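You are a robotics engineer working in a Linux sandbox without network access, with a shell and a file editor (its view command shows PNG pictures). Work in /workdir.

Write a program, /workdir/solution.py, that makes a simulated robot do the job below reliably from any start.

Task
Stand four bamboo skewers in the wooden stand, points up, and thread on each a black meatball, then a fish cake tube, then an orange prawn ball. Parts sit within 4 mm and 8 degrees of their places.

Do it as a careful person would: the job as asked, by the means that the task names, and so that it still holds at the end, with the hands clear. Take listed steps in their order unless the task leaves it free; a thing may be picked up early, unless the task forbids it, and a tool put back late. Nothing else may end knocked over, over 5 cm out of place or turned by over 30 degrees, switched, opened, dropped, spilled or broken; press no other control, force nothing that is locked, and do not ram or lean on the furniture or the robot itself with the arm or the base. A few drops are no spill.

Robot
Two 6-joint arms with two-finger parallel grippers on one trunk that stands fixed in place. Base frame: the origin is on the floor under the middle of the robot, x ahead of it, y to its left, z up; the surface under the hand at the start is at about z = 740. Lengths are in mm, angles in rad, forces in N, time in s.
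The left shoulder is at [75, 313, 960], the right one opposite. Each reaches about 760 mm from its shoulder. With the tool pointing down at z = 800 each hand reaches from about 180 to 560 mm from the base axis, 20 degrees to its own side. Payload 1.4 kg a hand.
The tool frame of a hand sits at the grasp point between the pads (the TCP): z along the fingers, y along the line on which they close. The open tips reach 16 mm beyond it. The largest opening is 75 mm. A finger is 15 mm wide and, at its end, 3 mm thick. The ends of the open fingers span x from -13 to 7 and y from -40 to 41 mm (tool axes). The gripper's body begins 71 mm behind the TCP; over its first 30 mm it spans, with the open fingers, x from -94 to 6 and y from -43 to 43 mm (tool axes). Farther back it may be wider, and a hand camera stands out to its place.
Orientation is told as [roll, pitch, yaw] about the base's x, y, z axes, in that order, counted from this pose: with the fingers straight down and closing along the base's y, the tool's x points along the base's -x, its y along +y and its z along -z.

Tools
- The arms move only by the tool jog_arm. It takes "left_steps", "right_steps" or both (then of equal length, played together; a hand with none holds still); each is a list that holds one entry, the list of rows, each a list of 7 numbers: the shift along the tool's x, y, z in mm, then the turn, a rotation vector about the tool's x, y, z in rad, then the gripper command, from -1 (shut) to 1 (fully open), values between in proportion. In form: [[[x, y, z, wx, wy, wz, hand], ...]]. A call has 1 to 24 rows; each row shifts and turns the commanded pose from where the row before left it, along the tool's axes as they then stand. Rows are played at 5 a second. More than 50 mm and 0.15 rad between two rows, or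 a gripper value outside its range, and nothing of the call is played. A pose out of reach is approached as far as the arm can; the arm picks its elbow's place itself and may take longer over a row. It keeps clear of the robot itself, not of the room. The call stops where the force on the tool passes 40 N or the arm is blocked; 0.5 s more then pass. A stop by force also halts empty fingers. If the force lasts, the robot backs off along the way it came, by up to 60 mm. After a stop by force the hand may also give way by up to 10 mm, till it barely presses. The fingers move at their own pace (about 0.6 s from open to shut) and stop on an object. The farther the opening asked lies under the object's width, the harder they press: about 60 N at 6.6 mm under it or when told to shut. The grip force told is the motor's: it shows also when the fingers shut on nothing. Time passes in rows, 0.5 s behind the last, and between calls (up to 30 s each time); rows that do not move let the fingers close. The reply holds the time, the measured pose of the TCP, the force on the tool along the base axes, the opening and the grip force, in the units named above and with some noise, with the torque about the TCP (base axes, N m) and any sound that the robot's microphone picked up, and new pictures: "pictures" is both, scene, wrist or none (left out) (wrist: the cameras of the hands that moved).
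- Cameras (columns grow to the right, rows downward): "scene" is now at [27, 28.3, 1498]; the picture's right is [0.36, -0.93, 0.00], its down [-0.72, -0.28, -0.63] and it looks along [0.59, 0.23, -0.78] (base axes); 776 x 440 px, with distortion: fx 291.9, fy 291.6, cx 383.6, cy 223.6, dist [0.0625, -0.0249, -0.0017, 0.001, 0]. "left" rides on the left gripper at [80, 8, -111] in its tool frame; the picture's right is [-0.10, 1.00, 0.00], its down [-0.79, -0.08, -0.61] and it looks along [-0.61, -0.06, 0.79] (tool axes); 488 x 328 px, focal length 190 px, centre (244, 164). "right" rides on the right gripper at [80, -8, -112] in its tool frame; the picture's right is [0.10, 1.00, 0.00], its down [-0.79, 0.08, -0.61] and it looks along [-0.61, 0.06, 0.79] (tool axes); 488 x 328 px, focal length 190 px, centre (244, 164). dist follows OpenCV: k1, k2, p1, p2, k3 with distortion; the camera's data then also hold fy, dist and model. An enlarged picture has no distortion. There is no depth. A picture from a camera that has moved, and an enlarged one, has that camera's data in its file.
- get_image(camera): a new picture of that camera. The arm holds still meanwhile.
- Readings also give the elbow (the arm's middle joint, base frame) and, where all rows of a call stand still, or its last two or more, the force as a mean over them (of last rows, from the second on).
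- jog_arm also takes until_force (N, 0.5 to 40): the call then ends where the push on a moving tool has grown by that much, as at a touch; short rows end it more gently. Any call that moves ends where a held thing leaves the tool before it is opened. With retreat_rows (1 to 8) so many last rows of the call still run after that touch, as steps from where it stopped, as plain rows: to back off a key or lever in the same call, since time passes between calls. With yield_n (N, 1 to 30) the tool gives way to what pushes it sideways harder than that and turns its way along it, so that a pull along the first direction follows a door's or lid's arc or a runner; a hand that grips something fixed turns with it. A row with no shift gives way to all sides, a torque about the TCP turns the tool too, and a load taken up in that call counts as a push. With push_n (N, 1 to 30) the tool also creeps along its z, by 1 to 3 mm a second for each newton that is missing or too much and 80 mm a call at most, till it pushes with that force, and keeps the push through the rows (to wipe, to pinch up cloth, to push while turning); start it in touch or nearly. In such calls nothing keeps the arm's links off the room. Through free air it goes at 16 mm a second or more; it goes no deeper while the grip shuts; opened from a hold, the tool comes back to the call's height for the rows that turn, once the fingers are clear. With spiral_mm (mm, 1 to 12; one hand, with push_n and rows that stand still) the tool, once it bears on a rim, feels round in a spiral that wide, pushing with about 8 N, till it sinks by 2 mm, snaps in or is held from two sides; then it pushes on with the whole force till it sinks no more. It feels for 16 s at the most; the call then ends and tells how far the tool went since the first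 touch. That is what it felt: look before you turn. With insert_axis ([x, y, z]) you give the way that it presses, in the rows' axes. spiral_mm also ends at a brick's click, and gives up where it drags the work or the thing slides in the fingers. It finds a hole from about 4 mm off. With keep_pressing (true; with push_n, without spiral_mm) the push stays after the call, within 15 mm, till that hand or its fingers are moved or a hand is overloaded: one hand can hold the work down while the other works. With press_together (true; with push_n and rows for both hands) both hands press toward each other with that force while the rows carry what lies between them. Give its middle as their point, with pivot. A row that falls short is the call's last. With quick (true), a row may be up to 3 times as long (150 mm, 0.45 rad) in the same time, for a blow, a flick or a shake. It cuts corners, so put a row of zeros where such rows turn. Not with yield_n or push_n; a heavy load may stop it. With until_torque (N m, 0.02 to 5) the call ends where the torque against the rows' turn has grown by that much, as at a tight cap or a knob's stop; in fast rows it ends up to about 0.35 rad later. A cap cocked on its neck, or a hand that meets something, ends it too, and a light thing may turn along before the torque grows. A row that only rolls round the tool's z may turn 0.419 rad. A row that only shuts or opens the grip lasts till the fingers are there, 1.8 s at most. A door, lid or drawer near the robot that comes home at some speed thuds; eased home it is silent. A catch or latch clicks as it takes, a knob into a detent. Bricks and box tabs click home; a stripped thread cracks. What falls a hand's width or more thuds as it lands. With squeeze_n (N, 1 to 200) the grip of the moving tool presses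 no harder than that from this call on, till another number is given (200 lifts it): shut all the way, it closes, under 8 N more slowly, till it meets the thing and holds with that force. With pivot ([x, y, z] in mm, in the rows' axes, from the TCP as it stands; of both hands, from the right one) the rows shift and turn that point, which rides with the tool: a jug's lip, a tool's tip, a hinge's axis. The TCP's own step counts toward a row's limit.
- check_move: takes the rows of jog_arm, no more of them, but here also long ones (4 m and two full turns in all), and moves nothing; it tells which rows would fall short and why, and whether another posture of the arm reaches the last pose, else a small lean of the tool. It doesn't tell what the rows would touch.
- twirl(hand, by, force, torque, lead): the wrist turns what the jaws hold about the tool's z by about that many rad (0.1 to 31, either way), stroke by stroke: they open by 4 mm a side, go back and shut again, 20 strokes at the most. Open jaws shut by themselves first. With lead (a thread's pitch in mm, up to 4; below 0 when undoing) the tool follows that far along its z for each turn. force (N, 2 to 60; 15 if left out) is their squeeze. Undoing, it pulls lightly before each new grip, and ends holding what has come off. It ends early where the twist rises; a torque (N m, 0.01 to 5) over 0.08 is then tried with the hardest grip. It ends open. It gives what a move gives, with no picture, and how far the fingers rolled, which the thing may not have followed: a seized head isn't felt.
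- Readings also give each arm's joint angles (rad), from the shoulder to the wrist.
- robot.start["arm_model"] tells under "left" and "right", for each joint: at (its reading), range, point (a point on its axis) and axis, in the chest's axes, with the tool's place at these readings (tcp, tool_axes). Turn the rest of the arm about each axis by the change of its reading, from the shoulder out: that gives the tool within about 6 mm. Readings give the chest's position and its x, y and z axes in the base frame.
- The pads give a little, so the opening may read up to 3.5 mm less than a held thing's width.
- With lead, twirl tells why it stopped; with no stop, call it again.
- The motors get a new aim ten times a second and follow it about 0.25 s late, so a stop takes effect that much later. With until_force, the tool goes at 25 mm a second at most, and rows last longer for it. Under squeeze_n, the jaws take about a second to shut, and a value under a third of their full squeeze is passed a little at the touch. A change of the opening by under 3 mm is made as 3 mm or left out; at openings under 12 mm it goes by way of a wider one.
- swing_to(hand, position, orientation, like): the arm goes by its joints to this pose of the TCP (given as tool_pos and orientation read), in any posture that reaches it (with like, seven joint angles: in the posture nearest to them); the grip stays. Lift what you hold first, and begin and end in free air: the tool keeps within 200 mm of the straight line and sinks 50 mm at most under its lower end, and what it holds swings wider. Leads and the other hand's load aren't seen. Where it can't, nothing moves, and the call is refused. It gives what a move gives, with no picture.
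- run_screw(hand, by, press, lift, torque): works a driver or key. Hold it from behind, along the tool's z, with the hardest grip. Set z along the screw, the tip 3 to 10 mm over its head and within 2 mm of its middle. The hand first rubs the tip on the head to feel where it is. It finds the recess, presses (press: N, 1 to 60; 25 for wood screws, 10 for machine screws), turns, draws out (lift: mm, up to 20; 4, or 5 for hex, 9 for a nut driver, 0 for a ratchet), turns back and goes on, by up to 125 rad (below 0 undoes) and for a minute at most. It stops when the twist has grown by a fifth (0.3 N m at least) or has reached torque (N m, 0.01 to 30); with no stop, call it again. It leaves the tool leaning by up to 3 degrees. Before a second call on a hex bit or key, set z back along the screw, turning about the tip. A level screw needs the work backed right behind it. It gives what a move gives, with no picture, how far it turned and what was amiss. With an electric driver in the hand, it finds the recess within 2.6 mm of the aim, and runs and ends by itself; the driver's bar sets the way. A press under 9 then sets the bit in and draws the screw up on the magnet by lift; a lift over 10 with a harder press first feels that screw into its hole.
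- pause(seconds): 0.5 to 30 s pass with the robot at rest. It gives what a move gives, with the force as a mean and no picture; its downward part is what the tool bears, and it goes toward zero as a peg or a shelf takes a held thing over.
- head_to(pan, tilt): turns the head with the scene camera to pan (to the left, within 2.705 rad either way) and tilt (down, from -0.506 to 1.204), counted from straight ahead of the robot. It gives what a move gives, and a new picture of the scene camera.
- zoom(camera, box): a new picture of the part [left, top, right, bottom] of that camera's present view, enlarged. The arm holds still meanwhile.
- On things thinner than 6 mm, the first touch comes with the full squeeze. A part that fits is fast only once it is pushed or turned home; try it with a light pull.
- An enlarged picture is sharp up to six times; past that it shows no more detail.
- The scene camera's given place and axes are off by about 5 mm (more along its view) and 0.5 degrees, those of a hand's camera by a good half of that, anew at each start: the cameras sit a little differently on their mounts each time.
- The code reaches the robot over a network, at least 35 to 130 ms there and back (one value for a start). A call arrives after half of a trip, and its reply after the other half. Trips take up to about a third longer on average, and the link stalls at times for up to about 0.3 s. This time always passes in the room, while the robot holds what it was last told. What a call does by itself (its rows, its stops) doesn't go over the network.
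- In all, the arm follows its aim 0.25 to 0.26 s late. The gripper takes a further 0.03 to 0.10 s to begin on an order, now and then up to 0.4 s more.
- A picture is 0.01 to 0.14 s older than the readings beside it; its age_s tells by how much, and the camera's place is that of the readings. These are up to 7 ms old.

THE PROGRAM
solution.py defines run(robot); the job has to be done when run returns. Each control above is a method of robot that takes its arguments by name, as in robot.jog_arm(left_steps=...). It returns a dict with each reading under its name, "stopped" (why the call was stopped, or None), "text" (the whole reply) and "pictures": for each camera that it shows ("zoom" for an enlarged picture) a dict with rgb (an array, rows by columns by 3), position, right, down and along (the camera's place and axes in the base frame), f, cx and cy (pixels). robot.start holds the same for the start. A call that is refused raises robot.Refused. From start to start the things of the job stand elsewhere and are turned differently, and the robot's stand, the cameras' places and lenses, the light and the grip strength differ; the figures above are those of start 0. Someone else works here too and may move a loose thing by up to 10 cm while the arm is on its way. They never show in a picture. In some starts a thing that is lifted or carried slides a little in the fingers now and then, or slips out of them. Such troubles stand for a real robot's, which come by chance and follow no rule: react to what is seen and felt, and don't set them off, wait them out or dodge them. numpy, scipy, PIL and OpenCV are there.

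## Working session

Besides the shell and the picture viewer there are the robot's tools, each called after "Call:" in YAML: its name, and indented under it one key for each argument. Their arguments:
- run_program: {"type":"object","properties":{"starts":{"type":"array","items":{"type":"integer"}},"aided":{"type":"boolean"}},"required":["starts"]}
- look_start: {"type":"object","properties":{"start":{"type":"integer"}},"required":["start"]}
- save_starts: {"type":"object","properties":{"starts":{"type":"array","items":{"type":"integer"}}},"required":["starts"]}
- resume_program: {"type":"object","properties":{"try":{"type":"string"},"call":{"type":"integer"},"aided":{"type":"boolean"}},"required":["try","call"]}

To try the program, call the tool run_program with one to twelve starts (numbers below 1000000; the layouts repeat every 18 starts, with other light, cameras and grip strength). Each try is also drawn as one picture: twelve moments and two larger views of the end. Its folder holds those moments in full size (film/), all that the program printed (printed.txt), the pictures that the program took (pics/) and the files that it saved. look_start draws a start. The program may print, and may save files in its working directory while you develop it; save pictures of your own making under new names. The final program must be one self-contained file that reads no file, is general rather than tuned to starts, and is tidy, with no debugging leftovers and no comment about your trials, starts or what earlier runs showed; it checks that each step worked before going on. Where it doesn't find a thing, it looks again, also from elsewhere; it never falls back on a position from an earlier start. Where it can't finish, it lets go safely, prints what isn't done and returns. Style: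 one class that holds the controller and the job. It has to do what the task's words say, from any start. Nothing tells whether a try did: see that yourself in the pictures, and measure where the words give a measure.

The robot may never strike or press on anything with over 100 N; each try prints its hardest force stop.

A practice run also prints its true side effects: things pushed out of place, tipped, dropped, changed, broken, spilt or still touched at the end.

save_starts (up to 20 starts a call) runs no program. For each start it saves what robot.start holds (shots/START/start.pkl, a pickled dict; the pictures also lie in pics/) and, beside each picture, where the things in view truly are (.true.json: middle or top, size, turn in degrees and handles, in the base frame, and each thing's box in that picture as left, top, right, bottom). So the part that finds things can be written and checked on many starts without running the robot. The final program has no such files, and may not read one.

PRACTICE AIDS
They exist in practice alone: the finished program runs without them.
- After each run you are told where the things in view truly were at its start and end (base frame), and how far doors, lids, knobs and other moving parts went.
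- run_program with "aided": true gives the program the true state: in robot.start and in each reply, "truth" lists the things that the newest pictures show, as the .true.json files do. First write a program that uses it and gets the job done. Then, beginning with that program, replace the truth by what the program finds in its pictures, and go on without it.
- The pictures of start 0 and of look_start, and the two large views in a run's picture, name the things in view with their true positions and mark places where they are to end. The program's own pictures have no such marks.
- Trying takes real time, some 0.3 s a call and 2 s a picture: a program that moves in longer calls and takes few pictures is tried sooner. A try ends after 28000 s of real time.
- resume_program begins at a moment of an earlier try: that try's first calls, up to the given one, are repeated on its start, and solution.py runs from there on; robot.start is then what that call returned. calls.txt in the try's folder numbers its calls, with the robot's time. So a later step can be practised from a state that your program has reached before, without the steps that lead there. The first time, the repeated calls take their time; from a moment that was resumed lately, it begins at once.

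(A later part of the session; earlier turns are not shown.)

```bash
cd /workdir; cat src/20_arm.py src/25_plan.py
```

```text
class SkewerJob:
    """The controller and the job. A step that doesn't work raises RuntimeError."""

    # ------------------------------------------------------------------ arms and their errors

    def __init__(self, robot):
        self.robot = robot
        self.reply = robot.start
        self.random = np.random.default_rng(0)
        self.arms = [self.describe_arm("left", 1), self.describe_arm("right", -1)]
        self.left, self.right = self.arms
        self.stand = self.holder = self.board = self.scene_fix = None
        self.parts, self.skewers, self.clutter = [], [], np.zeros((0, 4))
        self.busy, self.surveyed = self.right, False

    def describe_arm(self, name, side):
        start = self.robot.start
        model = start["arm_model"][name]
        chest = pose(start["chest position"], np.transpose(start["chest axes"]))
        arm = Record(name=name, side=side, at=np.array(model["at"])[JOINTS], range=np.array(model["range"])[JOINTS],
                     points=carry(chest, np.array(model["point"])[JOINTS]),
                     axes=unit(np.array(model["axis"])[JOINTS] @ chest[:3, :3].T),
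                     home=chest @ pose(model["tcp"], turn(turn_vector(np.transpose(model["tool_axes"])))))
        arm.twists = np.zeros((6, 4, 4))
        arm.twists[:, :3, :3] = np.cross(np.eye(3), arm.axes[:, None])
        arm.twists[:, :3, 3] = np.cross(arm.points, arm.axes)
        arm.q, arm.play = arm.at.copy(), np.zeros(6)
        arm.errors, arm.covariance = ERROR_MEAN.copy(), np.diag(ERROR_SPREAD ** 2)
        arm.lag = np.outer([-1, 1], JOINT_LAG)
        arm.read = arm.command = self.read_pose(arm, start)
        arm.mount = inverse(arm.read) @ self.view_of(start["pictures"][name]).pose
        arm.tool_fix, arm.grip, arm.width, arm.load = np.eye(4), 1.0, FULL_OPENING, None
        arm.calibrated, arm.watch, arm.way_out, arm.aim, arm.shunned = False, None, None, None, []
        arm.aside = pose([250, 470 * side, 1000], tool_axes(28 * DEG * side, 0))
        return arm

    @staticmethod
    def read_pose(arm, reply):
        axes = Rotation.from_euler("xyz", reply[arm.name + "_orientation"]).as_matrix() @ TOOL_DOWN
        return pose(reply[arm.name + "_tool_pos"], axes)

    @staticmethod
    def chain(arm, q):
        """The tool's pose and the joints' points and axes, for one or many sets of joint angles."""
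        angle = (q - arm.at)[..., None, None]
        steps = np.eye(4) + np.sin(angle) * arm.twists + (1 - np.cos(angle)) * (arm.twists @ arm.twists)
        frames = [steps[..., 0, :, :]]
        for joint in range(1, 6):
            frames.append(frames[-1] @ steps[..., joint, :, :])
        frames = np.stack(frames, -3)
        points = (frames[..., :3, :3] @ arm.points[..., None])[..., 0] + frames[..., :3, 3]
        return frames[..., 5, :, :] @ arm.home, points, (frames[..., :3, :3] @ arm.axes[..., None])[..., 0]

    @staticmethod
    def jacobian(point, points, axes):
        return np.swapaxes(np.concatenate([np.cross(axes, point[..., None, :] - points), axes], -1), -1, -2)

    def solve(self, arm, targets, q=None):
        """Joint angles for tool poses, and how far (rad) they stay from a limit or a straight elbow."""
        targets = np.asarray(targets)
        if q is None:
            q = np.tile([0.0, 0.7, 1.3, 0.3, np.pi / 2, 0.0], targets.shape[:-2] + (1,))
            q[..., 0] = bearing(carry(targets, WRIST) - arm.points[0]) * np.sign(arm.axes[0, 2])
        weights = np.array([1, 1, 1, 200, 200, 200.0])
        for _ in range(25):
            tool, points, axes = self.chain(arm, q)
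            error = difference(targets, tool) * weights
            if np.abs(error).max() < 0.02:
                break
            slope = self.jacobian(tool[..., :3, 3], points, axes) * weights[:, None]
            across = np.swapaxes(slope, -1, -2)
            step = np.linalg.solve(across @ slope + 20 * np.eye(6), across @ error[..., None])[..., 0]
            q = q + step * np.minimum(1, 0.4 / np.maximum(np.abs(step).max(-1, keepdims=True), 1e-9))
            q[..., 2] = np.maximum(q[..., 2], STRAIGHT_ELBOW + 0.03)
        margin = np.minimum(q - arm.range[:, 0], arm.range[:, 1] - q).min(-1)
        margin = np.minimum(margin, (q[..., 2] - STRAIGHT_ELBOW) / 2)
        return q, np.where(np.abs(error).max(-1) < 0.5, margin, -1.0)

    def bend(self, arm, q, play, errors):
        """What takes the read pose of the camera at these joint angles to its true pose."""
        offset, sag, slack, base, local, mount = errors.reshape(6, 6)
        tool, points, axes = self.chain(arm, q)
        hand = carry(tool, [-40, 0, -85])[..., None, :]
        masses = np.concatenate([(points[..., 1:3, :] + points[..., 2:4, :]) / 2, points[..., 4:, :], hand], -2)
        borne = np.triu(np.ones((6, 5)), -1) * LINK_WEIGHTS
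        levers = borne @ masses - borne.sum(1)[:, None] * points
        torque = np.sum(axes * np.cross(levers, -UP), -1) / 1000
        bent = self.chain(arm, q + offset + sag * torque + slack * play)[0]
        shoulder = pose(arm.points[0])
        bent = nudged(nudged(shoulder, base) @ inverse(shoulder) @ bent, local)
        return bent @ arm.mount @ nudged(np.eye(4), mount) @ inverse(tool @ arm.mount)

    def tool(self, arm):
        """The true pose of the tool, as well as it is known."""
        return self.bend(arm, arm.q, arm.play, arm.errors) @ arm.read @ arm.tool_fix

    def joints_for(self, arm, target, q=None):
        """The joint readings at which the tool truly has the target pose, and their margin."""
        q, margin = self.solve(arm, target, q)
        for _ in range(2):
            fix = self.bend(arm, q, np.clip(arm.play + (q - arm.q) / PLAY_WIDTH, -1, 1), arm.errors)
            q, margin = self.solve(arm, inverse(fix) @ target @ inverse(arm.tool_fix), q)
        return q, margin

    def take_readings(self, reply):
        self.reply = reply
        for arm in self.arms:
            arm.width = reply[arm.name + "_gripper_width"]
            self.follow(arm, self.read_pose(arm, reply), np.array(reply[arm.name + "_joint angles"])[JOINTS])
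            self.carry_load(arm)

    def carry_load(self, arm):
        if arm.load is not None:
            arm.load.pose = self.tool(arm) @ arm.hold

    def follow(self, arm, read, seed):
        """Take a new read pose; the part of the error that is local fades with the way gone."""
        q = self.solve(arm, read, seed)[0]
        step = difference(read, arm.read)
        keep = np.exp(-(np.linalg.norm(step[:3]) + 200 * np.linalg.norm(step[3:])) / 120)
        fade = np.ones(36)
        fade[LOCAL] = keep
        arm.errors = arm.errors * fade
        arm.covariance = arm.covariance * np.outer(fade, fade) + np.diag((1 - fade ** 2) * ERROR_SPREAD ** 2)
        arm.play = np.clip(arm.play + (q - arm.q) / PLAY_WIDTH, -1, 1)
        arm.q, arm.read = q, read

    # ------------------------------------------------------------------ motion

    def play_rows(self, arm, commands, rest=0, **options):
        """Send the arm through commanded poses. Returns whether it ran to the end."""
        poses, last = [], arm.command
        for command in commands:
            step = difference(command, last)
            count = int(max(np.linalg.norm(step[:3]) / 45, np.linalg.norm(step[3:]) / 0.14)) + 1
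            poses += [nudged(last, step * k / count) for k in range(1, count + 1)]
            last = command
        poses += [last] * rest
        for first in range(0, len(poses), 24):
            rows = []
            for command in poses[first:first + 24]:
                step = inverse(arm.command) @ command
                rows.append([*np.round(step[:3, 3], 4).tolist(), *np.round(turn_vector(step[:3, :3]), 6).tolist(), arm.grip])
                arm.command = command
            self.take_readings(self.robot.jog_arm(**{arm.name + "_steps": [rows]}, **options))
            if self.reply["stopped"] or np.linalg.norm(arm.read[:3, 3] - arm.command[:3, 3]) > 45:
                arm.command = arm.read
                return False
        return True

    def drive(self, arm, path):
        """Move through joint angles, commanding each joint ahead by what its friction costs."""
        lead = self.solve(arm, arm.command, arm.q)[0] - arm.q
        last, commands, sense = arm.q, [], np.zeros(6)
        for q in path:
            moving = np.abs(q - last) > 0.0007
            sense = np.where(moving, np.sign(q - last), sense)
            wanted = np.where(sense > 0, arm.lag[1], np.where(sense < 0, arm.lag[0], lead))
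            if not commands and np.abs(wanted - lead).max() > 0.008:
                commands.append(last + lead + 0.75 * (wanted - lead))
            last = np.where(moving, q, last)
            commands.append(last + wanted)
        commands = np.clip(commands, arm.range[:, 0] + 0.01, arm.range[:, 1] - 0.01)
        commands[:, 2] = np.maximum(commands[:, 2], STRAIGHT_ELBOW + 0.05)
        offset = arm.command @ inverse(self.chain(arm, arm.q + lead)[0])
        done = self.play_rows(arm, list(offset @ self.chain(arm, commands)[0]), 1)
        if done:
            for joint in np.flatnonzero(sense):
                side = int(sense[joint] > 0)
                surplus = commands[-1, joint] - arm.q[joint] - arm.lag[side, joint]
                arm.lag[side, joint] += 0.35 * np.clip(surplus, -0.012, 0.012)
        return done

    def move(self, arm, path):
        """Drive along a path, and go on where it is told that the load is gone while the fingers still feel it."""
        for _ in range(3):
            if self.drive(arm, path):
                return
            if "left the tool" not in (self.reply["stopped"] or "") or not self.feels_load(arm):
                break
            path = path[np.linalg.norm(path - arm.q, axis=1).argmin():]
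        raise RuntimeError(f"the {arm.name} arm was stopped ({self.reply['stopped']})")

    def glide(self, arm, target, step=12.0):
        """Move the tool straight to a true pose, step mm a row."""
        arm.aim, path = target, between(self.tool(arm), target, step)
        q, margin = self.joints_for(arm, path, np.tile(arm.q, (len(path), 1)))
        if margin.min() < 0.005:
            raise RuntimeError(f"the {arm.name} hand can't reach {np.round(target[:3, 3])}")
        self.move(arm, q)

    def joint_motions(self, arm, point):
        """How a point of the tool moves with each joint, in columns."""
        return self.jacobian(carry(arm.read, point), *self.chain(arm, arm.q)[1:])[:3]

    def settle(self, arm, point, goal, allowed, way=UP, tries=6):
        """Bring a point of the tool to the goal, within so many mm ahead, sideways and up along the way.

        As few and as light joints as possible make the steps, since the heavy ones stick and slip.
        Returns whether it got there.
        """
        for attempt in range(tries + 1):
            tool = self.tool(arm)
            side = unit(tool[:3, 1] * [1, 1, 0])
            frame = inverse(np.transpose([np.cross(side, UP), side, way / way[2]]) * allowed)
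            error = frame @ (goal - carry(tool, point))
            if np.abs(error).max() <= 1 or attempt == tries:
                return np.abs(error).max() <= 1
            slope = frame @ self.joint_motions(arm, point)
            for joints in ([3], [4], [3, 4], [1], [1, 3, 4], [2, 3, 4], [0, 1, 2, 3]):
                step = np.zeros(6)
                step[joints] = np.linalg.lstsq(slope[:, joints], error, rcond=None)[0]
                if np.abs(error - slope @ step).max() < 0.6 and np.abs(step).max() < 0.025:
                    break
            self.move(arm, [arm.q + step])

    def enter(self, arm, point, goal, depth, allowed):
        """Lower a point of the tool through the goal by the shoulder alone, whose arc is true to a hair.

        Returns whether the point could be lined up for it.
        """
        arc = self.joint_motions(arm, point)[:, 1]
        if not self.settle(arm, point, goal + 3.5 * arc / arc[2], (allowed, allowed, 1.5), arc):
            return False
        for _ in range(3):
            way_left = carry(self.tool(arm), point)[2] - goal[2] + depth
            if way_left > 0.3 * depth:
                self.move(arm, arm.q - np.outer([0.5, 1], np.eye(6)[1] * min(way_left, depth + 4) / arc[2]))
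        return True

    def set_opening(self, arm, opening, squeeze=FULL_SQUEEZE):
        arm.grip = float(np.clip(2 * opening / FULL_OPENING - 1, -1, 1))
        for _ in range(3):
            self.play_rows(arm, [], 1, squeeze_n=squeeze)
            if abs(arm.width - opening) < 1.5 or (arm.width > opening and self.feels_load(arm)):
                break

    def feels_load(self, arm):
        return self.reply[arm.name + "_finger_force"] > LEAST_HOLD

    # ------------------------------------------------------------------ finding a free way

    @staticmethod
    def hand_spheres(arm, opening):
        """Spheres that fill the fingers, the palm, the motor and the camera, in the tool frame."""
        rows = []
        for z in np.arange(14.3, -62, -4.5):
            front, back, thick = (np.interp(-z, -FINGER[:, 0], FINGER[:, k]) for k in (1, 2, 3))
            xs = np.linspace(front + thick / 2, back - thick / 2, int((back - front) / max(4.5, thick / 2)) + 1)
            rows += [[x, side * (opening + thick) / 2, z, thick / 2] for x in xs for side in (-1, 1)]
        lens = carry(inverse(arm.tool_fix) @ arm.mount, [0, 0, -11])
        return np.vstack([rows, spheres(np.mgrid[-82:-4:6j, -32:32:5j, -78:-77].T, 16),
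                          spheres(spaced(np.array([-45, 0, -90]), [-45, 0, -190], 20), 33),
                          spheres([-80, 0, -100], 18), spheres(spaced(np.array([-20, 0, -121]), lens, 7), 6),
                          spheres(lens, 16)])

    @staticmethod
    def thing_spheres(thing):
        """Spheres that fill a skewer or a piece of food, in its own frame."""
        if thing.kind is SKEWER:
            heights = np.arange(2, TIP[2], 4.0)
            return spheres(np.outer(heights, UP), np.where(heights < PADDLE[1, 2], 5.0, 2.3))
        if thing.kind is TUBE:
            return spheres(np.outer([-5.0, 0.0, 5.0], UP), TUBE.radius + 1)
        return spheres(np.zeros(3), thing.kind.radius)

    def placed_spheres(self, thing):
        own = self.thing_spheres(thing)
        return spheres(carry(thing.pose, own[:, :3]), own[:, 3])

    def arm_spheres(self, arm, tools, q, opening, loaded=True):
        """Middles and radii of spheres that fill the hand, its load and the forearm at many poses."""
        hand = self.hand_spheres(arm, opening)
        if loaded and arm.load is not None:
            load = self.thing_spheres(arm.load)
            hand = np.vstack([hand, spheres(carry(arm.hold, load[:, :3]), load[:, 3])])
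        joints = self.chain(arm, q)[1]
        links = [joints[:, a] + (joints[:, a + 1] - joints[:, a]) * share
                 for a, count in ((2, 10), (3, 3), (4, 2)) for share in np.arange(count) / count]
        middles = np.concatenate([carry(tools, hand[:, :3]), np.stack(links, 1)], 1)
        return middles, np.r_[hand[:, 3], np.full(len(links), 46.0)]

    def obstacles(self, arm, things, planning):
        """Spheres for these things, the clutter and the other arm, which in a plan is where it will watch from."""
        other = self.other(arm)
        tool = other.watch if planning else self.tool(other)
        middles, radii = self.arm_spheres(other, tool[None], self.solve(other, tool[None])[0], other.width)
        return np.vstack([self.clutter, spheres(middles[0, ::-3], radii[::-3] + 20), *map(self.placed_spheres, things)])

    def other(self, arm):
        return self.right if arm is self.left else self.left

    def things(self, *but):
        """What stands on the table, without these."""
        left_out = [id(thing) for thing in (*but, self.left.load, self.right.load)]
        return [thing for thing in self.skewers + self.parts if id(thing) not in left_out]

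    def room(self, middles, radii, obstacles, floor=0.0):
        """The least distance of an arm's spheres to anything, at each pose. They may come close to the floor level."""
        gaps = np.minimum(middles[..., 2] - TABLE_Z + 7 * (floor >= TABLE_Z), box_distance(TRUNK, middles))
        if self.stand is not None:
            for box, place in ((STAND, self.stand), (HOLDER, self.holder), (BOARD, self.board), (CARD, self.board)):
                gaps = np.minimum(gaps, box_distance(box, carry(inverse(place), middles.reshape(-1, 3))).reshape(gaps.shape)
                                  + 7 * (floor >= box[1, 2]))
        gaps = (gaps - radii).min(1)
        for index, points in enumerate(middles):
            near = obstacles[box_distance(np.array([points.min(0), points.max(0)]), obstacles[:, :3]) - obstacles[:, 3] < 80]
            gaps[index] = (cdist(points, near[:, :3]) - radii[:, None] - near[:, 3]).min(initial=gaps[index])
        return gaps

    def detour(self, arm, start, end, attempt):
        """Poses to pass on the way: none, then ever higher and nearer to the shoulder, then by chance."""
        if attempt == 0:
            return []
        height = min(start[2, 3], end[2, 3]) + 25 * attempt if attempt < 12 else self.random.uniform(840, 1080)
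        passes = []
        for end_pose in (start, end):
            out = (end_pose[:3, 3] - arm.points[0]) * [1, 1, 0]
            rise = max(height - end_pose[2, 3], 0)
            back = np.clip(np.linalg.norm(out) - 480, 0, 0.5 * rise)
            passes.append(shifted(end_pose, rise * UP - back * unit(out)))
        if attempt >= 12:
            passes.insert(1, shifted(nudged(passes[0], difference(passes[1], passes[0]) / 2), self.random.normal(0, [70, 70, 25])))
            passes = [shifted(passed, self.random.normal(0, [15, 15, 0])) for passed in passes]
        return passes

    def find_way(self, arm, target):
        """Joint angles along a way to a true pose that keeps clear of everything that is known, or None."""
        start, obstacles = self.tool(arm), self.obstacles(arm, self.things(), planning=False)
        for keep, attempt in [*product((15.0, 9.0), range(14)), *product((5.0,), range(60))]:
            stops = [start, *self.detour(arm, start, target, attempt), target]
            legs = [between(a, b, 22) for a, b in zip(stops, stops[1:]) if np.abs(a - b).max() > 1e-6]
            path = np.concatenate([start[None]] + legs)
            q, margin = self.joints_for(arm, path)
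            in_reach = margin[-1] >= 0 and margin[1:].min() >= min(0.02, margin[0], margin[-1]) - 0.005
            if not in_reach or np.abs(np.diff(q, axis=0)).max() > 0.4:
                continue
            room = self.room(*self.arm_spheres(arm, path, q, arm.width), obstacles)
            ends = [room[k] - 1 + 0.2 * np.linalg.norm(path[:, :3, 3] - path[k, :3, 3], axis=1) for k in (0, -1)]
            if np.all(room >= np.minimum(keep, np.minimum(*ends))):
                return q[1:]
        return None

    def travel(self, arm, target):
        """Move to a true pose by a free way. An idle arm that blocks the busy one moves aside."""
        if self.is_at(arm, target, 2):
            return
        arm.aim, way = target, self.find_way(arm, target)
        if way is None and arm is self.busy:
            self.travel(self.other(arm), self.other(arm).aside)
            way = self.find_way(arm, target)
        if way is None:
            raise RuntimeError(f"the {arm.name} arm finds no free way to {np.round(target[:3, 3])}")
        self.move(arm, way)

    def rate(self, arm, visits, opening, things, floor=0.0):
        """How good each of many choices is in reach and room, or 0 where it can't be done.

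        visits is a list of tool poses that a choice needs, each an array over the choices.
        """
        choices, visits = visits[0].shape[:-2], np.reshape(visits, (len(visits), -1, 4, 4))
        score = np.zeros(visits.shape[1])
        able = np.flatnonzero(np.all(np.linalg.norm(carry(visits, WRIST) - arm.points[1], axis=-1) < WRIST_REACH, 0))
        if len(able):
            q, margin = self.joints_for(arm, visits[:, able].reshape(-1, 4, 4))
            margin = margin.reshape(len(visits), -1).min(0)
            q, able, margin = q.reshape(len(visits), -1, 6)[:, margin > 0.03], able[margin > 0.03], margin[margin > 0.03]
        if len(able):
            hand = self.arm_spheres(arm, visits[:, able].reshape(-1, 4, 4), q.reshape(-1, 6), opening, loaded=False)
            room = self.room(*hand, self.obstacles(arm, things, planning=True), floor).reshape(len(visits), -1).min(0)
            stretch = np.linalg.norm(visits[0, able, :3, 3] - arm.points[0], axis=1)
            ease = np.minimum(2.5 * margin, 0.5) + 0.1 * (np.sin(q[0, :, 4]) + np.cos(q[0, :, 5]) - 1)
            score[able] = (np.minimum(room / 10, 1) + ease) * np.minimum(550 / stretch, 1) * (room > 2.5)
        for shunned in arm.shunned:
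            score[pose_gap(visits, shunned).min(0) < 35] *= 0.6
        return score.reshape(choices)
```

```bash
cd /workdir; cat src/30_see.py src/40_things.py
```

```text
    # ------------------------------------------------------------------ pictures

    @staticmethod
    def view_of(picture):
        axes = turn(turn_vector(np.transpose([picture["right"], picture["down"], picture["along"]])))
        return Record(rgb=np.asarray(picture["rgb"], np.float32), pose=pose(picture["position"], axes), f=picture["f"],
                      centre=np.array([picture["cx"], picture["cy"]], float), white=np.ones(3))

    def enlarge(self, camera, whole, middle, half_width):
        """An enlarged picture about a pixel of the camera's whole view."""
        size = np.array(whole.rgb.shape[1::-1], float)
        half = size * np.clip(half_width / size[0], 1 / 12, 0.5)
        middle = np.clip(middle, half, size - half)
        box = [int(round(v)) for v in (*(middle - half), *(middle + half))]
        return self.view_of(self.robot.zoom(camera=camera, box=box)["pictures"]["zoom"])

    def scene_view(self, point, half_width):
        """The scene camera's picture of so many mm to each side of a point."""
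        whole = with_pose(self.scene, self.scene.pose @ self.scene_fix)
        distance = np.linalg.norm(point - whole.pose[:3, 3])
        view = self.enlarge("scene", whole, project(whole, point), whole.f * half_width / distance)
        view.pose = view.pose @ self.scene_fix
        view.white, view.arms = self.scene.white, self.arms_in_sight(view)
        return view

    def as_hand_view(self, arm, view):
        view.read = arm.read @ arm.mount
        view.pose = self.bend(arm, arm.q, arm.play, arm.errors) @ view.read
        view.arms = self.arms_in_sight(view)
        return view

    def arms_in_sight(self, view):
        """Spheres for what the arms now cover of a view."""
        found = []
        for arm in self.arms:
            middles, radii = self.arm_spheres(arm, self.tool(arm)[None], arm.q[None], arm.width, loaded=False)
            found.append(spheres(middles[0], radii + (1.0 if arm.calibrated else 5.0)))
        found = np.vstack(found)
        return found[np.linalg.norm(found[:, :3] - view.pose[:3, 3], axis=1) > found[:, 3] + 8]

    def covered(self, view, points, but=None):
        """Which points the arms, the skewers or the food hide in a view."""
        balls = [view.arms] + [self.placed_spheres(thing) for thing in self.skewers + self.parts if thing is not but]
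        return hidden_by_spheres(np.vstack(balls), view.pose[:3, 3], points)

    def look(self, arm):
        """Take the hand camera's whole picture and learn from it where the hand is."""
        self.play_rows(arm, [], 1, pictures="wrist")
        arm.whole = self.as_hand_view(arm, self.view_of(self.reply["pictures"][arm.name]))
        return self.locate_hand(arm, arm.whole)

    def look_closely(self, arm, point, half_width):
        """The hand camera's picture of so many mm to each side of a point."""
        whole = with_pose(arm.whole, self.tool(arm) @ inverse(arm.tool_fix) @ arm.mount)
        depth = (point - whole.pose[:3, 3]) @ whole.pose[:3, 2]
        view = self.enlarge(arm.name, whole, project(whole, point), whole.f * half_width / depth)
        view.white = arm.whole.white
        return self.as_hand_view(arm, view)

    def fixture_edges(self, view, step=4.0):
        """Edge points of stand, holder and board that the view shows, with normals to the brighter side."""
        eye, groups = view.pose[:3, 3], []
        stand = box_outline(STAND, carry(inverse(self.stand), eye), step)
        holder = box_outline(HOLDER, carry(inverse(self.holder), eye), step)
        board_eye = carry(inverse(self.board), eye)
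        sides = [2] + [1] * int(board_eye[1] > BOARD[0, 1] + 40) + [3] * int(board_eye[1] < BOARD[1, 1] - 40)
        for body, place, outline, sign in ((0, self.stand, stand, 1), (0, self.stand, rim_outline(LABEL, range(4), step), -1),
                                           (1, self.holder, holder, 1), (2, self.board, rim_outline(BOARD, sides, 2 * step), -1)):
            points = carry(place, outline[0])
            pixels, normals = picture_normals(view, points, outline[1] @ place[:3, :3].T, outline[2] @ place[:3, :3].T)
            seen = in_picture(view, pixels, 3) & ((points - eye) @ view.pose[:3, 2] > 20)
            grown = np.array([[-3.0], [3.0]])
            if body > 0:
                seen &= ~hidden_by_box(STAND + grown, self.stand, eye, points)
            if body > 1:
                seen &= ~hidden_by_box(HOLDER + grown, self.holder, eye, points)
            seen &= ~self.covered(view, points)
            groups.append((points[seen], pixels[seen], sign * normals[seen], np.full(seen.sum(), body)))
        return [np.concatenate(column) for column in zip(*groups)]

    def match_fixtures(self, view, reach):
        """Fixture edge points, where the picture shows them, normals, bodies, and the share found."""
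        points, pixels, normals, bodies = self.fixture_edges(view)
        light = view.rgb[..., 1:].mean(-1)
        light = blurred((light / max(np.median(light), 1.0)) ** 1.5, 0.7)
        found, height = find_steps(light, pixels, normals, reach)
        good = height > 0.035
        return points[good], found[good], normals[good], bodies[good], len(points)

    def rough_hand_pose(self, view, spread):
        """Search for the camera pose that lays the stand and holder on their colours."""
        red, yellow = hues(blurred(view.rgb, 1.0) / view.white)
        free = blurred(view.rgb[..., 0], 1.0) > 0.3 * np.percentile(view.rgb[..., 0], 80)
        brown = blurred(np.where((red > 0.08) & (yellow > 0.04), 1.0, -1.0 * free), 1.5)
        green = blurred(np.where(red < -0.1, 1.0, -1.0 * free), 1.5)
        top = np.mgrid[-41:42:8, -112:113:8, 788:789].reshape(3, -1).T
        around = box_outline(STAND + [[-4], [4]], carry(inverse(self.stand), view.pose[:3, 3]), 6)[0]
        marks = [(brown, 1.0, carry(self.stand, top[box_distance(LABEL, top) > 3])),
                 (brown, -1.0, carry(self.stand, around)),
                 (brown, -0.3, carry(self.stand, spaced(np.array([-34, -48, 788]), [-34, 48, 788], 6))),
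                 (green, 0.4, carry(self.holder, np.mgrid[-12:13:8, -76:77:8, 780:781].reshape(3, -1).T))]

        def score(step):
            moved = with_pose(view, nudged(view.pose, step))
            return sum(weight * np.mean(sample(image, pixels) * in_picture(view, pixels))
                       for image, weight, pixels in ((i, w, project(moved, p)) for i, w, p in marks))

        mean, covariance = np.zeros(6), spread @ spread.T
        for _ in range(14):
            steps = self.random.multivariate_normal(mean, covariance, 120)
            best = steps[np.argsort([-score(step) for step in steps])[:18]]
            covariance = 0.7 * (best - mean).T @ (best - mean) / len(best) + 0.3 * covariance
            mean = best.mean(0)
        return mean

    def locate_hand(self, arm, view):
        """Match the fixtures in a hand picture and update the arm's errors. Returns whether it matched."""
        prior = view.pose
        slope = np.stack([difference(self.bend(arm, arm.q, arm.play, arm.errors + 0.01 * step) @ view.read, prior)
                          for step in np.diag(ERROR_SPREAD)], 1) / (0.01 * ERROR_SPREAD)
        expected = slope @ arm.covariance @ slope.T + np.diag([0.1, 0.1, 0.1, 0.0004, 0.0004, 0.0004]) ** 2
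        spread = np.linalg.cholesky(expected)
        doubt = view.f * np.sqrt(np.trace(expected[3:, 3:]) + np.trace(expected[:3, :3]) / 250 ** 2)
        view.white = self.white_of(view)
        step = self.rough_hand_pose(view, spread) if doubt > 2.5 else np.zeros(6)
        for reach in (5, 3, 2, 1.5) if doubt > 1.2 else (3, 2, 1.5):
            points, found, normals, _, total = self.match_fixtures(with_pose(view, nudged(prior, step)), reach)
            if len(points) < 30:
                return False
            noise = 0.2 * np.sqrt(max(len(points) / 40, 1))

            def errors(x, start=step):
                return np.sum((project(with_pose(view, nudged(prior, start + x)), points) - found) * normals, -1) / noise

            scale = reach / 5 / noise
            step = step + robust_fit(errors, 3 * spread, scale)[0]
        near = np.abs(errors(0, step)) * noise < 0.6
        points, found, normals = points[near], found[near], normals[near]
        if len(points) < max(30, 0.45 * total):
            return False
        step, left = robust_fit(lambda x: errors(x, 0), spread, 1e3)
        if step @ np.linalg.solve(expected, step) > 60:
            return False
        gain = arm.covariance @ slope.T @ np.linalg.inv(expected)
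        arm.errors = arm.errors + gain @ step
        arm.covariance = arm.covariance - gain @ (expected - left) @ gain.T
        view.pose = self.bend(arm, arm.q, arm.play, arm.errors) @ view.read
        self.carry_load(arm)
        return True

    @staticmethod
    def find_fingertips(arm, views):
        """Where the hand truly sits before its camera, or None. Only the fingers are dark in all the views."""
        own = with_pose(views[0], arm.mount)
        light = blurred(np.max([view.rgb[..., 1] for view in views], 0), 0.7)
        tips = (FINGERTIP + [0, arm.width / 2, 0]) * [[1, -1, 1], [1, 1, 1]]
        ray = rays(own, np.stack(np.indices(light.shape)[::-1], -1) + 0.5)
        on_back = arm.mount[:3, 3] + ray * (FINGERTIP[0] - arm.mount[0, 3]) / ray[..., :1]
        found = []
        for tip in tips:
            near = (np.abs(on_back - tip) < [1, 14, 22]).all(-1)
            dark, bright = np.percentile(light[near], [3, 70])
            labels = cv2.connectedComponents((near & (light < (dark + bright) / 2)).astype(np.uint8))[1]
            counts = np.bincount(labels[near & (on_back[..., 2] < tip[2] - 18)], minlength=2)
            finger = labels == 1 + counts[1:].argmax()
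            end = finger & (on_back[..., 2] > on_back[finger, 2].max(initial=0) - 3)
            if bright < 2 * dark or not end.any() or not 1.5 < np.ptp(on_back[end, 1]) < 5:
                return None
            found.append(np.argwhere(end).mean(0)[::-1] + 0.5)
        base = pose(FINGERTIP * [1, 0, 1])

        def errors(x):
            return (project(own, carry(nudged(base, x) @ inverse(base), tips)) - found).ravel() / 0.3

        step = robust_fit(errors, np.diag(MOUNT_SPREAD), 1e3)[0]
        return nudged(base, step) @ inverse(base) if np.abs(step / MOUNT_SPREAD).max() < 4 else None

    @staticmethod
    def white_of(view):
        """The colour cast of a picture, from its brighter and nearly grey pixels."""
        pixels = blurred(view.rgb, 1.5)[::3, ::3].reshape(-1, 3)
        red, yellow = hues(pixels)
        grey = pixels[(np.abs(red) < 0.09) & (np.abs(yellow) < 0.13) & (pixels[:, 1] > np.percentile(pixels[:, 1], 50))]
        colour = np.median((grey + 1) / (grey[:, 1:2] + 1), 0) if len(grey) else np.ones(3)
        return colour

    # ------------------------------------------------------------------ the fixtures

    def find_block(self, view, mask, box):
        """The flat pose of the patch in the mask that best has this box's size, or None."""
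        mask = cv2.morphologyEx(mask.astype(np.uint8), cv2.MORPH_OPEN, np.ones((3, 3)))
        size, best = box[1] - box[0], None
        for contour in cv2.findContours(mask, cv2.RETR_EXTERNAL, cv2.CHAIN_APPROX_NONE)[0]:
            pixels = contour[:, 0] + 0.5
            if len(pixels) < 30 or rays(view, pixels)[:, 2].max() > -0.3:
                continue
            ground = at_height(view, pixels, box[:, 2].mean())
            middle, sides, angle = cv2.minAreaRect(ground[:, :2].astype(np.float32))
            yaw = angle * DEG + (np.pi / 2 if sides[0] > sides[1] else 0)
            sight = np.r_[middle, box[:, 2].mean()] - view.pose[:3, 3]
            depth = size[0] + size[2] * abs(sight[0] / sight[2])
            misfit = abs(max(sides) / size[1] - 1) + abs(min(sides) / depth - 1)
            if misfit < 0.5 and (best is None or misfit < best[0]):
                best = misfit, flat_pose(*middle, (yaw + np.pi / 2) % np.pi - np.pi / 2)

    def fit_fixtures(self, views, reaches, camera_spread):
        """Fit the scene camera's pose and the places of stand, holder and board; returns the share that matched."""
        spread = np.diag(np.r_[camera_spread, [20, 20, 0.1] * 3])
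        for reach in reaches:
            matches = [self.match_fixtures(view, reach) for view in views]
            places = [self.stand, self.holder, self.board]
            total = difference(self.scene_fix, np.eye(4))

            def moved(x):
                return [nudged(place, np.r_[x[k:k + 2], 0, 0, 0, x[k + 2]]) for place, k in zip(places, (6, 9, 12))]

            def errors(x):
                changes = np.array([new @ inverse(old) for new, old in zip(moved(x), places)])
                rows = []
                for view, (points, found, normals, bodies, _) in zip(views, matches):
                    points = (changes[bodies, :3, :3] @ points[..., None])[..., 0] + changes[bodies, :3, 3]
                    seen = project(with_pose(view, view.pose @ nudged(np.eye(4), x[:6])), points)
                    rows.append(np.sum((seen - found) * normals, -1) / 0.8)
                return np.r_[np.concatenate(rows), np.repeat((total + x[:6]) / SCENE_SPREAD / 5, 25)]

            x = robust_fit(errors, spread, reach / 4)[0]
            self.stand, self.holder, self.board = moved(x)
            self.scene_fix = self.scene_fix @ nudged(np.eye(4), x[:6])
            for view in views:
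                view.pose = view.pose @ nudged(np.eye(4), x[:6])
        bodies = np.concatenate([match[3] for match in matches])
        near = np.abs(errors(x)[:len(bodies)]) < 1
        return near.sum() / sum(match[4] for match in matches) * (near[bodies == 0].sum() > 80)

    def fit_closely(self, wide, camera_spread):
        close = [self.scene_view(carry(place, [0, 0, 790]), 170) for place in (self.stand, self.holder)]
        return self.fit_fixtures([wide, *close], (5, 3, 2, 2), camera_spread) > 0.6

    def find_blocks(self, wide, camera_spread):
        """Find the brown stand and the green holder anew. Returns whether they matched."""
        red, yellow = hues(blurred(wide.rgb, 1.0) / wide.white)
        stand = self.find_block(wide, (red > 0.08) & (yellow > 0.04), STAND)
        holder = self.find_block(wide, red < -0.1, HOLDER)
        if stand is None or holder is None:
            return False
        self.stand, self.holder = stand, holder
        for reaches in ((8, 6, 4, 2), (8, 4, 2)):
            self.board = self.holder @ pose(BOARD_FROM_HOLDER)
            self.fit_fixtures([wide], reaches, camera_spread)
        return self.fit_closely(wide, camera_spread)

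    def find_fixtures(self):
        """Find the stand, the holder and the board; the first time, learn the scene camera's pose from them."""
        if self.stand is not None:
            wide, fixed = self.scene_view(carry(self.board, [-50, 0, BOARD_Z]), 600), np.zeros(6)
            if self.fit_closely(wide, fixed) or self.find_blocks(wide, fixed):
                return
        for pan, tilt in ((0.0, 0.95), (0.3, 0.9), (-0.3, 0.9), (0.0, 0.7)):
            self.scene = self.view_of(self.robot.head_to(pan=pan, tilt=tilt)["pictures"]["scene"])
            self.scene_fix = np.eye(4)
            wide = self.scene_view(at_height(self.scene, self.scene.centre, BOARD_Z), 600)
            wide.white = self.scene.white = self.white_of(wide)
            if self.find_blocks(wide, SCENE_SPREAD):
                return
        raise RuntimeError("the stand and the skewer holder were not found")
    # ------------------------------------------------------------------ skewers and food in pictures

    def outline(self, view, thing, place):
        """The points of a thing's outline that a view shows if it is at that place, and outward vectors."""
        eye = view.pose[:3, 3]
        pieces = [carry(place, revolved(thing.kind.body))]
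        if thing.kind is SKEWER:
            pieces.append(carry(place, corners(PADDLE)))
        for arm in self.arms:
            if arm.load is thing and thing.kind is not SKEWER:
                side = self.tool(arm)[:3, 1]
                squash = np.clip(1 - (arm.width + 0.5) / (2 * thing.kind.radius), 0, 0.3)
                pieces[0] = pieces[0] - squash * np.outer((pieces[0] - place[:3, 3]) @ side, side)
        rims = [silhouette(piece, eye, 1.5) for piece in pieces]
        facing = place[:3, 2] @ unit(eye - place[:3, 3])
        if thing.kind is TUBE and abs(facing) > 0.5:
            points, outward = silhouette(carry(place, revolved([(TUBE_BORE, np.sign(facing) * TUBE.half)])), eye, 1.0)
            rims.append((points, -outward))
        points, outward = (np.vstack(column) for column in zip(*rims))
        seen = in_picture(view, project(view, points), 4) & ~self.covered(view, points + 0.5 * outward, thing)
        for box, where in ((STAND, self.stand), (HOLDER, self.holder)):
            seen &= ~hidden_by_box(box + [[0], [1]], where, eye, points)
        return points[seen], outward[seen]

    @staticmethod
    def edge_profiles(view, kind, points, outward, offsets):
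        """How much it looks like the rim of this kind of thing, at offsets (mm) outward of the points."""
        pixel = np.linalg.norm(points - view.pose[:3, 3], axis=1).mean() / view.f
        image = blurred(view.rgb / view.white, 1.0)
        half = max(0.2, 1.2 * pixel)

        def colours(shift):
            return sample(image, project(view, points[:, None] + outward[:, None] * (offsets + shift)[:, None]))

        inner, outer = colours(-half), colours(half)
        change = (outer - inner) / ((outer + inner).mean(-1, keepdims=True) + 40)
        grey = change.mean(-1, keepdims=True)
        strength = np.linalg.norm(np.concatenate([grey, 2 * (change - grey)], -1), axis=-1)
        if kind is MEATBALL:
            strength = strength * np.where(grey[..., 0] > 0, 1, 0.3)
        elif kind is TUBE:
            strength = strength + 4 * np.clip(change[..., 2] - change[..., 0], 0, 0.02)
        return strength * likeness(colours(-half - 0.5), kind)

    def search_outline(self, profiles, slope, reach):
        """The parameters (in standard deviations) that lay most outline points on a rim."""
        best, radius = np.zeros(slope.shape[1]), 1.3
        while True:
            width = max(radius * np.linalg.norm(slope, axis=1).mean() / 5, 0.15)
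            wide = maximum_filter1d(profiles / (profiles + 0.06), 2 * int(width / PROFILE_STEP) + 1, axis=1)
            tries = best + radius * self.random.normal(size=(2000, len(best))) * self.random.uniform(0.3, 1, (2000, 1))
            index = np.clip((tries @ slope.T + reach) / PROFILE_STEP + 0.5, 0, wide.shape[1] - 1).astype(int)
            score = wide[np.arange(len(slope)), index].mean(1) - 0.006 * np.sum(tries ** 2, 1)
            best, radius = tries[np.argsort(-score)[:5]].mean(0), 0.45 * radius
            if width <= 0.15:
                return best

    def fit_thing(self, thing, views, spread, pivot=(0, 0, 0)):
        """Fit a thing's outline in the views; returns its pose and the share of the outline that matched.

        The columns of spread are the likely shifts and turns about the pivot, a point of the thing.
        """
        about = thing.pose @ pose(pivot)
        z = np.zeros(spread.shape[1])
        for stage in range(3):
            place = nudged(about, spread @ z) @ pose(np.negative(pivot))
            outlines = [(view, *self.outline(view, thing, place)) for view in views]
            outlines = [outline for outline in outlines if len(outline[1]) >= 6]
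            if not outlines:
                return thing.pose, 0.0
            points, outward = (np.vstack([outline[k] for outline in outlines]) for k in (1, 2))
            slope = np.c_[outward, np.cross(points - carry(place, pivot), outward)] @ spread
            reach = 1.0 + (3 * np.linalg.norm(slope, axis=1).max() if stage == 0 else 0)
            offsets = np.arange(-reach, reach, PROFILE_STEP)
            profiles = np.vstack([self.edge_profiles(outline[0], thing.kind, *outline[1:], offsets) for outline in outlines])
            if stage == 0:
                z = self.search_outline(profiles, slope, reach)
                continue
            found, height = peak(profiles, offsets, 0.4)
            good = height > 0.02
            owner = np.concatenate([np.full(len(outline[1]), k) for k, outline in enumerate(outlines)])
            growth = np.eye(len(outlines))[owner] * (0.1 if thing.kind is SKEWER else 0.4)
            rows, aim = np.c_[slope, growth][good], (found + slope @ z)[good]
            x = np.r_[z, np.zeros(len(outlines))]
            for _ in range(5):
                weight = 1 / (1 + ((rows @ x - aim) / 0.3) ** 2) / 0.7 ** 2
                x = np.linalg.solve(rows.T @ (rows * weight[:, None]) + np.eye(len(x)), rows.T @ (weight * aim))
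            z = x[:len(z)]
        pixel = np.array([np.linalg.norm(view.pose[:3, 3] - place[:3, 3]) / view.f for view, _, _ in outlines])
        share = np.sum(np.abs(rows @ x - aim) < 0.3 + 0.8 * pixel[owner[good]]) / len(points)
        return nudged(about, spread @ z) @ pose(np.negative(pivot)), share
```

```bash
cd /workdir; cat src/45_survey.py src/50_ready.py src/70_job.py
```

```text
    def hole_axis(self, part):
        """The axis of a ball's hole that best suits the pictures of it, and how plainly the hole shows."""
        score = np.zeros(len(DIRECTIONS))
        for view in part.views:
            facing = DIRECTIONS @ unit(view.pose[:3, 3] - view.middle)
            darkness = self.hole_darkness(view, view.middle, DIRECTIONS * np.sign(facing)[:, None])
            score += np.clip((np.abs(facing) - 0.35) / 0.2, 0, 1) * (darkness - 0.2) - 0.02 * facing ** 2
        best = np.argmax(score - 0.005 * DIRECTIONS[:, 2])
        return DIRECTIONS[best], score[best]

    @staticmethod
    def hole_darkness(view, centre, axes):
        """How much darker it is in the mouth of a hole with each of these axes than to both sides of it."""
        sight = unit(view.pose[:3, 3] - centre)
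        light = blurred(view.rgb[..., :2].mean(-1), 0.9 * view.f / np.linalg.norm(view.pose[:3, 3] - centre)) + 8
        across = unit(np.cross(axes, sight))
        inward = np.cross(across, axes)
        around = [sample(light, project(view, centre + 10.5 * axes + 7.5 * side)) for side in (across, inward, -across)]
        return 1 - sample(light, project(view, centre + 9.5 * axes)) / np.min(around, 0)

    # ------------------------------------------------------------------ what is on the table

    def floor_under(self, points):
        """The height of the table, the board, the holder or the stand under points."""
        height = np.full(np.shape(points)[:-1], TABLE_Z)
        for box, place in ((BOARD, self.board), (HOLDER, self.holder), (STAND, self.stand)):
            over = np.all(np.abs(carry(inverse(place), points)[..., :2]) < box[1, :2], -1)
            height = np.where(over, box[1, 2], height)
        return height

    def from_above(self, view, z):
        """A grid of points over the table at a height, their colours in a view, and which of them it shows."""
        grid = np.stack(np.meshgrid(*(np.arange(*span, MAP_STEP) for span in TABLE_MAP), z, indexing="ij"), -1)[:, :, 0]
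        points = carry(self.board, grid.reshape(-1, 3)).reshape(grid.shape)
        pixels = project(view, points)
        return points, sample(blurred(view.rgb / view.white, 0.7), pixels), in_picture(view, pixels, 6)

    def behind_fixtures(self, view, points, margin=0.0):
        grown = np.array([[-margin], [margin]])
        return np.any([hidden_by_box(box + grown, place, view.pose[:3, 3], points)
                       for box, place in ((STAND, self.stand), (HOLDER, self.holder), (CARD, self.board))], 0)

    def find_clutter(self, view):
        """Take each large coloured patch that is not part of the kit for a heap to keep clear of."""
        points, colours, _ = self.from_above(view, TABLE_Z)
        coloured = (np.abs(hues(colours)).max(0) > 0.2) & ~self.behind_fixtures(view, points, 8)
        patches = cv2.morphologyEx(coloured.astype(np.uint8), cv2.MORPH_CLOSE, np.ones((5, 5)))
        depth = cv2.distanceTransform(patches, cv2.DIST_L2, 5) * MAP_STEP
        labels = cv2.connectedComponents(patches)[1]
        heap = np.isin(labels, labels[depth > 30]) & (depth > 4)
        heap[np.any(np.indices(heap.shape) % 8, 0)] = False
        radius = np.minimum(depth[heap], 100)
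        self.clutter = spheres(points[heap] + np.outer(0.5 * radius + 5, UP), radius + 10)

    def blobs(self, view):
        """Places, the likeliest first, where a view shows an unknown patch of a part's size that stands out."""
        found = []
        for floor in (BOARD_Z, STAND[1, 2]):
            points, colours, shown = self.from_above(view, floor + 3)
            change = np.log(colours + 10) - np.log(cv2.medianBlur(np.clip(colours, 0, 255).astype(np.uint8), 35) + 10.0)
            grey = change.mean(-1, keepdims=True)
            unlike = np.minimum(np.abs(grey[..., 0]) + 4 * np.linalg.norm(change - grey, axis=-1), 0.7)
            for part in self.parts:
                known = spheres(part.pose[:3, 3], 16)
                unlike[hidden_by_spheres(known, view.pose[:3, 3], points.reshape(-1, 3)).reshape(unlike.shape)] = 0
            score = blurred(unlike, 6 / MAP_STEP) - blurred(unlike, 16 / MAP_STEP)
            peaks = shown & (score > 0.08) & (score == cv2.dilate(score, np.ones((9, 9))))
            under = self.floor_under(points[peaks])
            middles = at_height(view, project(view, points[peaks]), under[:, None] + 3) + 9.5 * UP
            fits = (np.abs(under - floor) < 12) & ~self.behind_fixtures(view, middles + 6 * UP)
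            fits &= ~hidden_by_spheres(self.clutter - [0, 0, 0, 10], view.pose[:3, 3], middles)
            found += zip(score[peaks][fits], middles[fits])
        return [middle for _, middle in sorted(found, key=lambda blob: -blob[0])]

    def examine(self, view, middle, kinds):
        """The piece of food of one of these kinds that a close view shows near a point, or None."""
        level = [turn(UP * yaw)[:, 0] for yaw in np.arange(6) * np.pi / 6]
        best, most = None, 0.0
        for kind, axis in [(kind, axis) for kind in kinds for axis in [UP] + level * (kind is TUBE)]:
            part = Record(kind=kind, skewer=None, views=[], pose=pose(middle, turn_onto(UP, axis)))
            for doubt in (5, 1):
                pixel, height = project(view, part.pose[:3, 3]), kind.half if axis is UP else kind.radius
                floor = self.floor_under(at_height(view, pixel, max(middle[2], BOARD_Z + height)))
                part.pose[:3, 3] = at_height(view, pixel, floor + height)
                part.pose, share = self.fit_thing(part, [view], np.diag([doubt, doubt, 0.3, 0, 0, 0.2 * (axis is not UP)]))
            centre = part.pose[:3, 3]
            if share < (0.55 if kind is TUBE and axis is UP else 0.72) or self.covered(view, centre[None])[0] or not self.has_tint(view, part):
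                continue
            facing = part.pose[:3, 2] @ unit(view.pose[:3, 3] - centre)
            if kind is TUBE and abs(facing) > 0.6:
                end = part.pose[:3, 2] * np.sign(facing)
                share += 0.2 if self.hole_darkness(view, centre + end, end[None])[0] > 0.35 else -1
            if share > most:
                best, most = part, share
        if best is not None:
            self.orient(best, view)
        return best

    def has_tint(self, view, part):
        """Whether what shows inside a part's outline has the part's colour."""
        centre = part.pose[:3, 3]
        inside = centre + 8 * (DIRECTIONS[::20] * [1, 1, 0]) @ turn_onto(UP, unit(view.pose[:3, 3] - centre)).T
        inside = inside[~self.covered(view, inside, part) & in_picture(view, project(view, inside))]
        if len(inside) < 15:
            return False
        colours = sample(blurred(view.rgb / view.white, 1.5), project(view, inside))
        tint = *np.median(hues(colours), 1), np.median(colours) / np.percentile(view.rgb, 80)
        return all(low < value < high for value, (low, high) in zip(tint, part.kind.tint))

    def orient(self, part, view):
        """Set a ball's axis by its hole, with one more view. One that leans only a little stands on its flat end."""
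        if part.kind is not TUBE:
            part.views.append(Record(**vars(view), middle=part.pose[:3, 3]))
            axis = self.hole_axis(part)[0]
            part.pose = pose(part.pose[:3, 3], turn_onto(UP, UP if angle_between(axis, UP) < 18 * DEG else axis))

    def missing_food(self):
        return [kind for kind in FOOD if sum(part.kind is kind for part in self.parts) < len(STAND_SLOTS)]

    def find_food(self, wide, close_view):
        """Add the loose food that a wide view shows, until every piece is known."""
        views = []
        for shift in (0, 8, -8):
            for middle in self.blobs(wide)[:20] if self.missing_food() else []:
                middle = middle + shift * unit((middle - wide.pose[:3, 3]) * [1, 1, 0])
                if not self.missing_food() or self.covered(wide, middle[None])[0]:
                    continue
                view = next((view for view in views if in_picture(view, project(view, middle), 55)), None)
                if view is None:
                    view = close_view(middle, 160)
                    views.append(view)
                part = self.examine(view, middle, self.missing_food())
                self.parts += [part] * (part is not None)

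    def slots(self):
        return [self.stand @ pose([0, y, STAND_FLOOR]) for y in STAND_SLOTS]

    def holder_slots(self):
        return [self.holder @ pose([0, y, HOLDER_FLOOR]) for y in HOLDER_SLOTS]

    def standing(self):
        return [skewer for skewer in self.skewers if skewer.slot is not None]

    def food_on(self, skewer):
        return [part for part in self.parts if part.skewer is skewer]

    def loose_food(self):
        return [part for part in self.parts if part.skewer is None]

    def measure_skewer(self, skewer, views, slot):
        """Find how a skewer leans in a slot, and move its food along. Returns whether the views show it."""
        before, skewer.pose = skewer.pose, slot
        place, share = self.fit_thing(skewer, views, LEAN_SPREAD, LEAN_PIVOT)
        skewer.pose = place if share > 0.45 else before
        for part in self.food_on(skewer):
            part.pose = skewer.pose @ pose(part.kind.seat * UP)
        return share > 0.45

    def find_threaded(self, skewer, kind, views):
        """The part of this kind that the views show in its seat on a skewer, or None."""
        part = Record(kind=kind, skewer=skewer, views=[], pose=skewer.pose @ pose(kind.seat * UP))
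        part.pose, share = self.fit_thing(part, views, np.diag([1.5, 1.5, 1.2, 0, 0, 0]))
        return part if share > 0.4 and any(self.has_tint(view, part) for view in views) else None

    def find_skewers(self):
        """Add the skewers that stand in the stand, with their food, and those in the holder."""
        view = self.scene_view(carry(self.stand, [0, 0, 835]), 160)
        for index, slot in enumerate(self.slots()):
            skewer = Record(kind=SKEWER, pose=slot, slot=index)
            for kind in FOOD[::-1]:
                part = self.find_threaded(skewer, kind, [view])
                self.parts += [part] * (part is not None)
            if self.measure_skewer(skewer, [view], slot) or self.food_on(skewer):
                self.skewers.append(skewer)
        view = self.scene_view(carry(self.holder, [0, 0, 835]), 160)
        for slot in self.holder_slots():
            skewer = Record(kind=SKEWER, pose=slot, slot=None)
            if len(self.skewers) < len(STAND_SLOTS) and self.measure_skewer(skewer, [view], slot):
                self.skewers.append(skewer)

    def survey(self):
        """Move the arms aside and find everything anew but what they hold."""
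        self.park()
        self.find_fixtures()
        loads = [arm.load for arm in self.arms if arm.load is not None]
        self.skewers = [thing for thing in loads if thing.kind is SKEWER]
        self.parts = [thing for thing in loads if thing.kind is not SKEWER]
        for arm in self.arms:
            arm.watch = self.facing_stand(-55 * DEG * arm.side, 45 * DEG, 265, 985)
        wide = self.scene_view(carry(self.board, [-50, 0, BOARD_Z]), 600)
        self.find_clutter(wide)
        self.find_skewers()
        self.find_food(wide, self.scene_view)
        for arm in self.arms:
            if self.missing_food() and arm.calibrated and arm.load is None:
                self.watch(arm)
                self.find_food(arm.whole, partial(self.look_closely, arm))

    # ------------------------------------------------------------------ getting ready

    def facing_stand(self, heading, tilt, distance, height):
        return pose(carry(self.stand, height * UP) - distance * turn(UP * heading)[:, 0], tool_axes(heading, tilt))

    def is_at(self, arm, target, within=20):
        return pose_gap(self.tool(arm), target) < within

    def park(self):
        for arm in (self.busy, self.other(self.busy)):
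            if not self.is_at(arm, arm.aside):
                self.travel(arm, arm.aside)

    def watch(self, arm):
        """Bring an arm to where its camera sees the stand from the side."""
        if self.is_at(arm, arm.watch):
            return
        self.travel(arm, arm.watch)
        self.set_opening(arm, FULL_OPENING)
        if not self.look(arm):
            raise RuntimeError(f"the {arm.name} camera doesn't find the stand where it was")

    def calibrate(self, arm):
        """Learn an arm's errors, and where its fingers are, from several views of the stand."""
        self.park()
        self.busy = arm
        self.set_opening(arm, FULL_OPENING)
        ahead, matches, close_views = bearing(self.stand[:3, 3] - arm.points[0]), 0, []
        for swing, tilt, distance, height in CALIBRATION_POSES:
            target = self.facing_stand(ahead + swing * arm.side * DEG, tilt * DEG, distance, height + 70 * bool(self.standing()))
            if self.rate(arm, [target], FULL_OPENING, self.things()) > 0:
                self.travel(arm, shifted(target, max(960 - height, 0) * UP * (matches == 0)))
                matches += self.look(arm)
                close_views.append(self.enlarge(arm.name, arm.whole, project(with_pose(arm.whole, arm.mount), np.zeros(3)), 80))
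        tool_fix = self.find_fingertips(arm, close_views) if matches >= 3 else None
        if tool_fix is None:
            raise RuntimeError(f"the {arm.name} hand couldn't be located in its pictures")
        arm.tool_fix, arm.calibrated = tool_fix, True

    # ------------------------------------------------------------------ the job

    def deliver(self, arm):
        """Bring what an arm holds to its place."""
        if arm.load.kind is SKEWER:
            self.stand_skewer(arm)
            return
        skewers = [skewer for skewer in self.standing()
                   if skewer.slot == arm.bound_for and len(self.food_on(skewer)) == FOOD.index(arm.load.kind)]
        if not skewers or not self.thread(arm, skewers[0]):
            self.set_down(arm)
            self.survey()

    def move_aside(self, parts):
        """Pick up the first of these parts that can be gripped, to set it down elsewhere. Returns whether one could."""
        for part in parts:
            plan = self.plan_moving(part)
            if plan.score > 0:
                self.fetch_food(plan, None)
                return True
        return False

    def awkward_food(self):
        """The parts that couldn't be threaded from where they lie once the skewers stand."""
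        threading_scores = self.threading_scores(self.skewers_to_be())
        return (part for part in self.loose_food() if self.plan_threading(part, threading_scores).score < 0.8)

    def fetch_next_food(self, skewer):
        kind = FOOD[len(self.food_on(skewer))]
        parts = [part for part in self.loose_food() if part.kind is kind]
        if not parts:
            raise RuntimeError(f"no further {kind.name} was found")
        threading_scores = self.threading_scores([skewer])
        plan = max((self.plan_threading(part, threading_scores) for part in parts), key=lambda plan: plan.score)
        if plan.score > 0:
            self.fetch_food(plan, skewer)
            return
        gaps = cdist([other.pose[:3, 3] for other in self.loose_food()], [part.pose[:3, 3] for part in parts]).min(1)
        if not self.move_aside([self.loose_food()[k] for k in np.argsort(gaps) if gaps[k] < 120]):
            raise RuntimeError(f"no further {kind.name} is within reach")

    def do_next_step(self):
        """Do the next step of the job. Returns whether there was one."""
        holding = [arm for arm in self.arms if arm.load is not None]
        waiting = sorted(self.standing(), key=lambda skewer: (len(self.food_on(skewer)), skewer.slot))
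        if not (self.left.calibrated and self.right.calibrated):
            self.calibrate(self.right if self.left.calibrated else self.left)
        elif holding:
            self.deliver(holding[0])
        elif self.free_slots():
            if waiting or not self.move_aside(self.awkward_food()):
                self.fetch_skewer()
        elif len(self.food_on(waiting[0])) < len(FOOD):
            self.fetch_next_food(waiting[0])
        else:
            return False
        return True

    def recover(self):
        """Back out of a step that failed, and see whether the hands still hold anything."""
        if self.busy.aim is not None:
            self.busy.shunned.append(self.busy.aim)
        for arm in self.arms:
            self.draw_back(arm)
            if arm.load is not None:
                try:
                    self.check_load(arm)
                except RuntimeError:
                    arm.load = None

    def run(self):
        troubles = 0
        while troubles < 6:
            try:
                if not self.surveyed:
                    self.recover()
                    self.survey()
                    self.surveyed = True
                if not self.do_next_step():
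                    break
            except (RuntimeError, self.robot.Refused) as trouble:
                print(f"Looking again, as {trouble}.")
                troubles, self.surveyed = troubles + 1, False
        self.park()


def run(robot):
    SkewerJob(robot).run()
```

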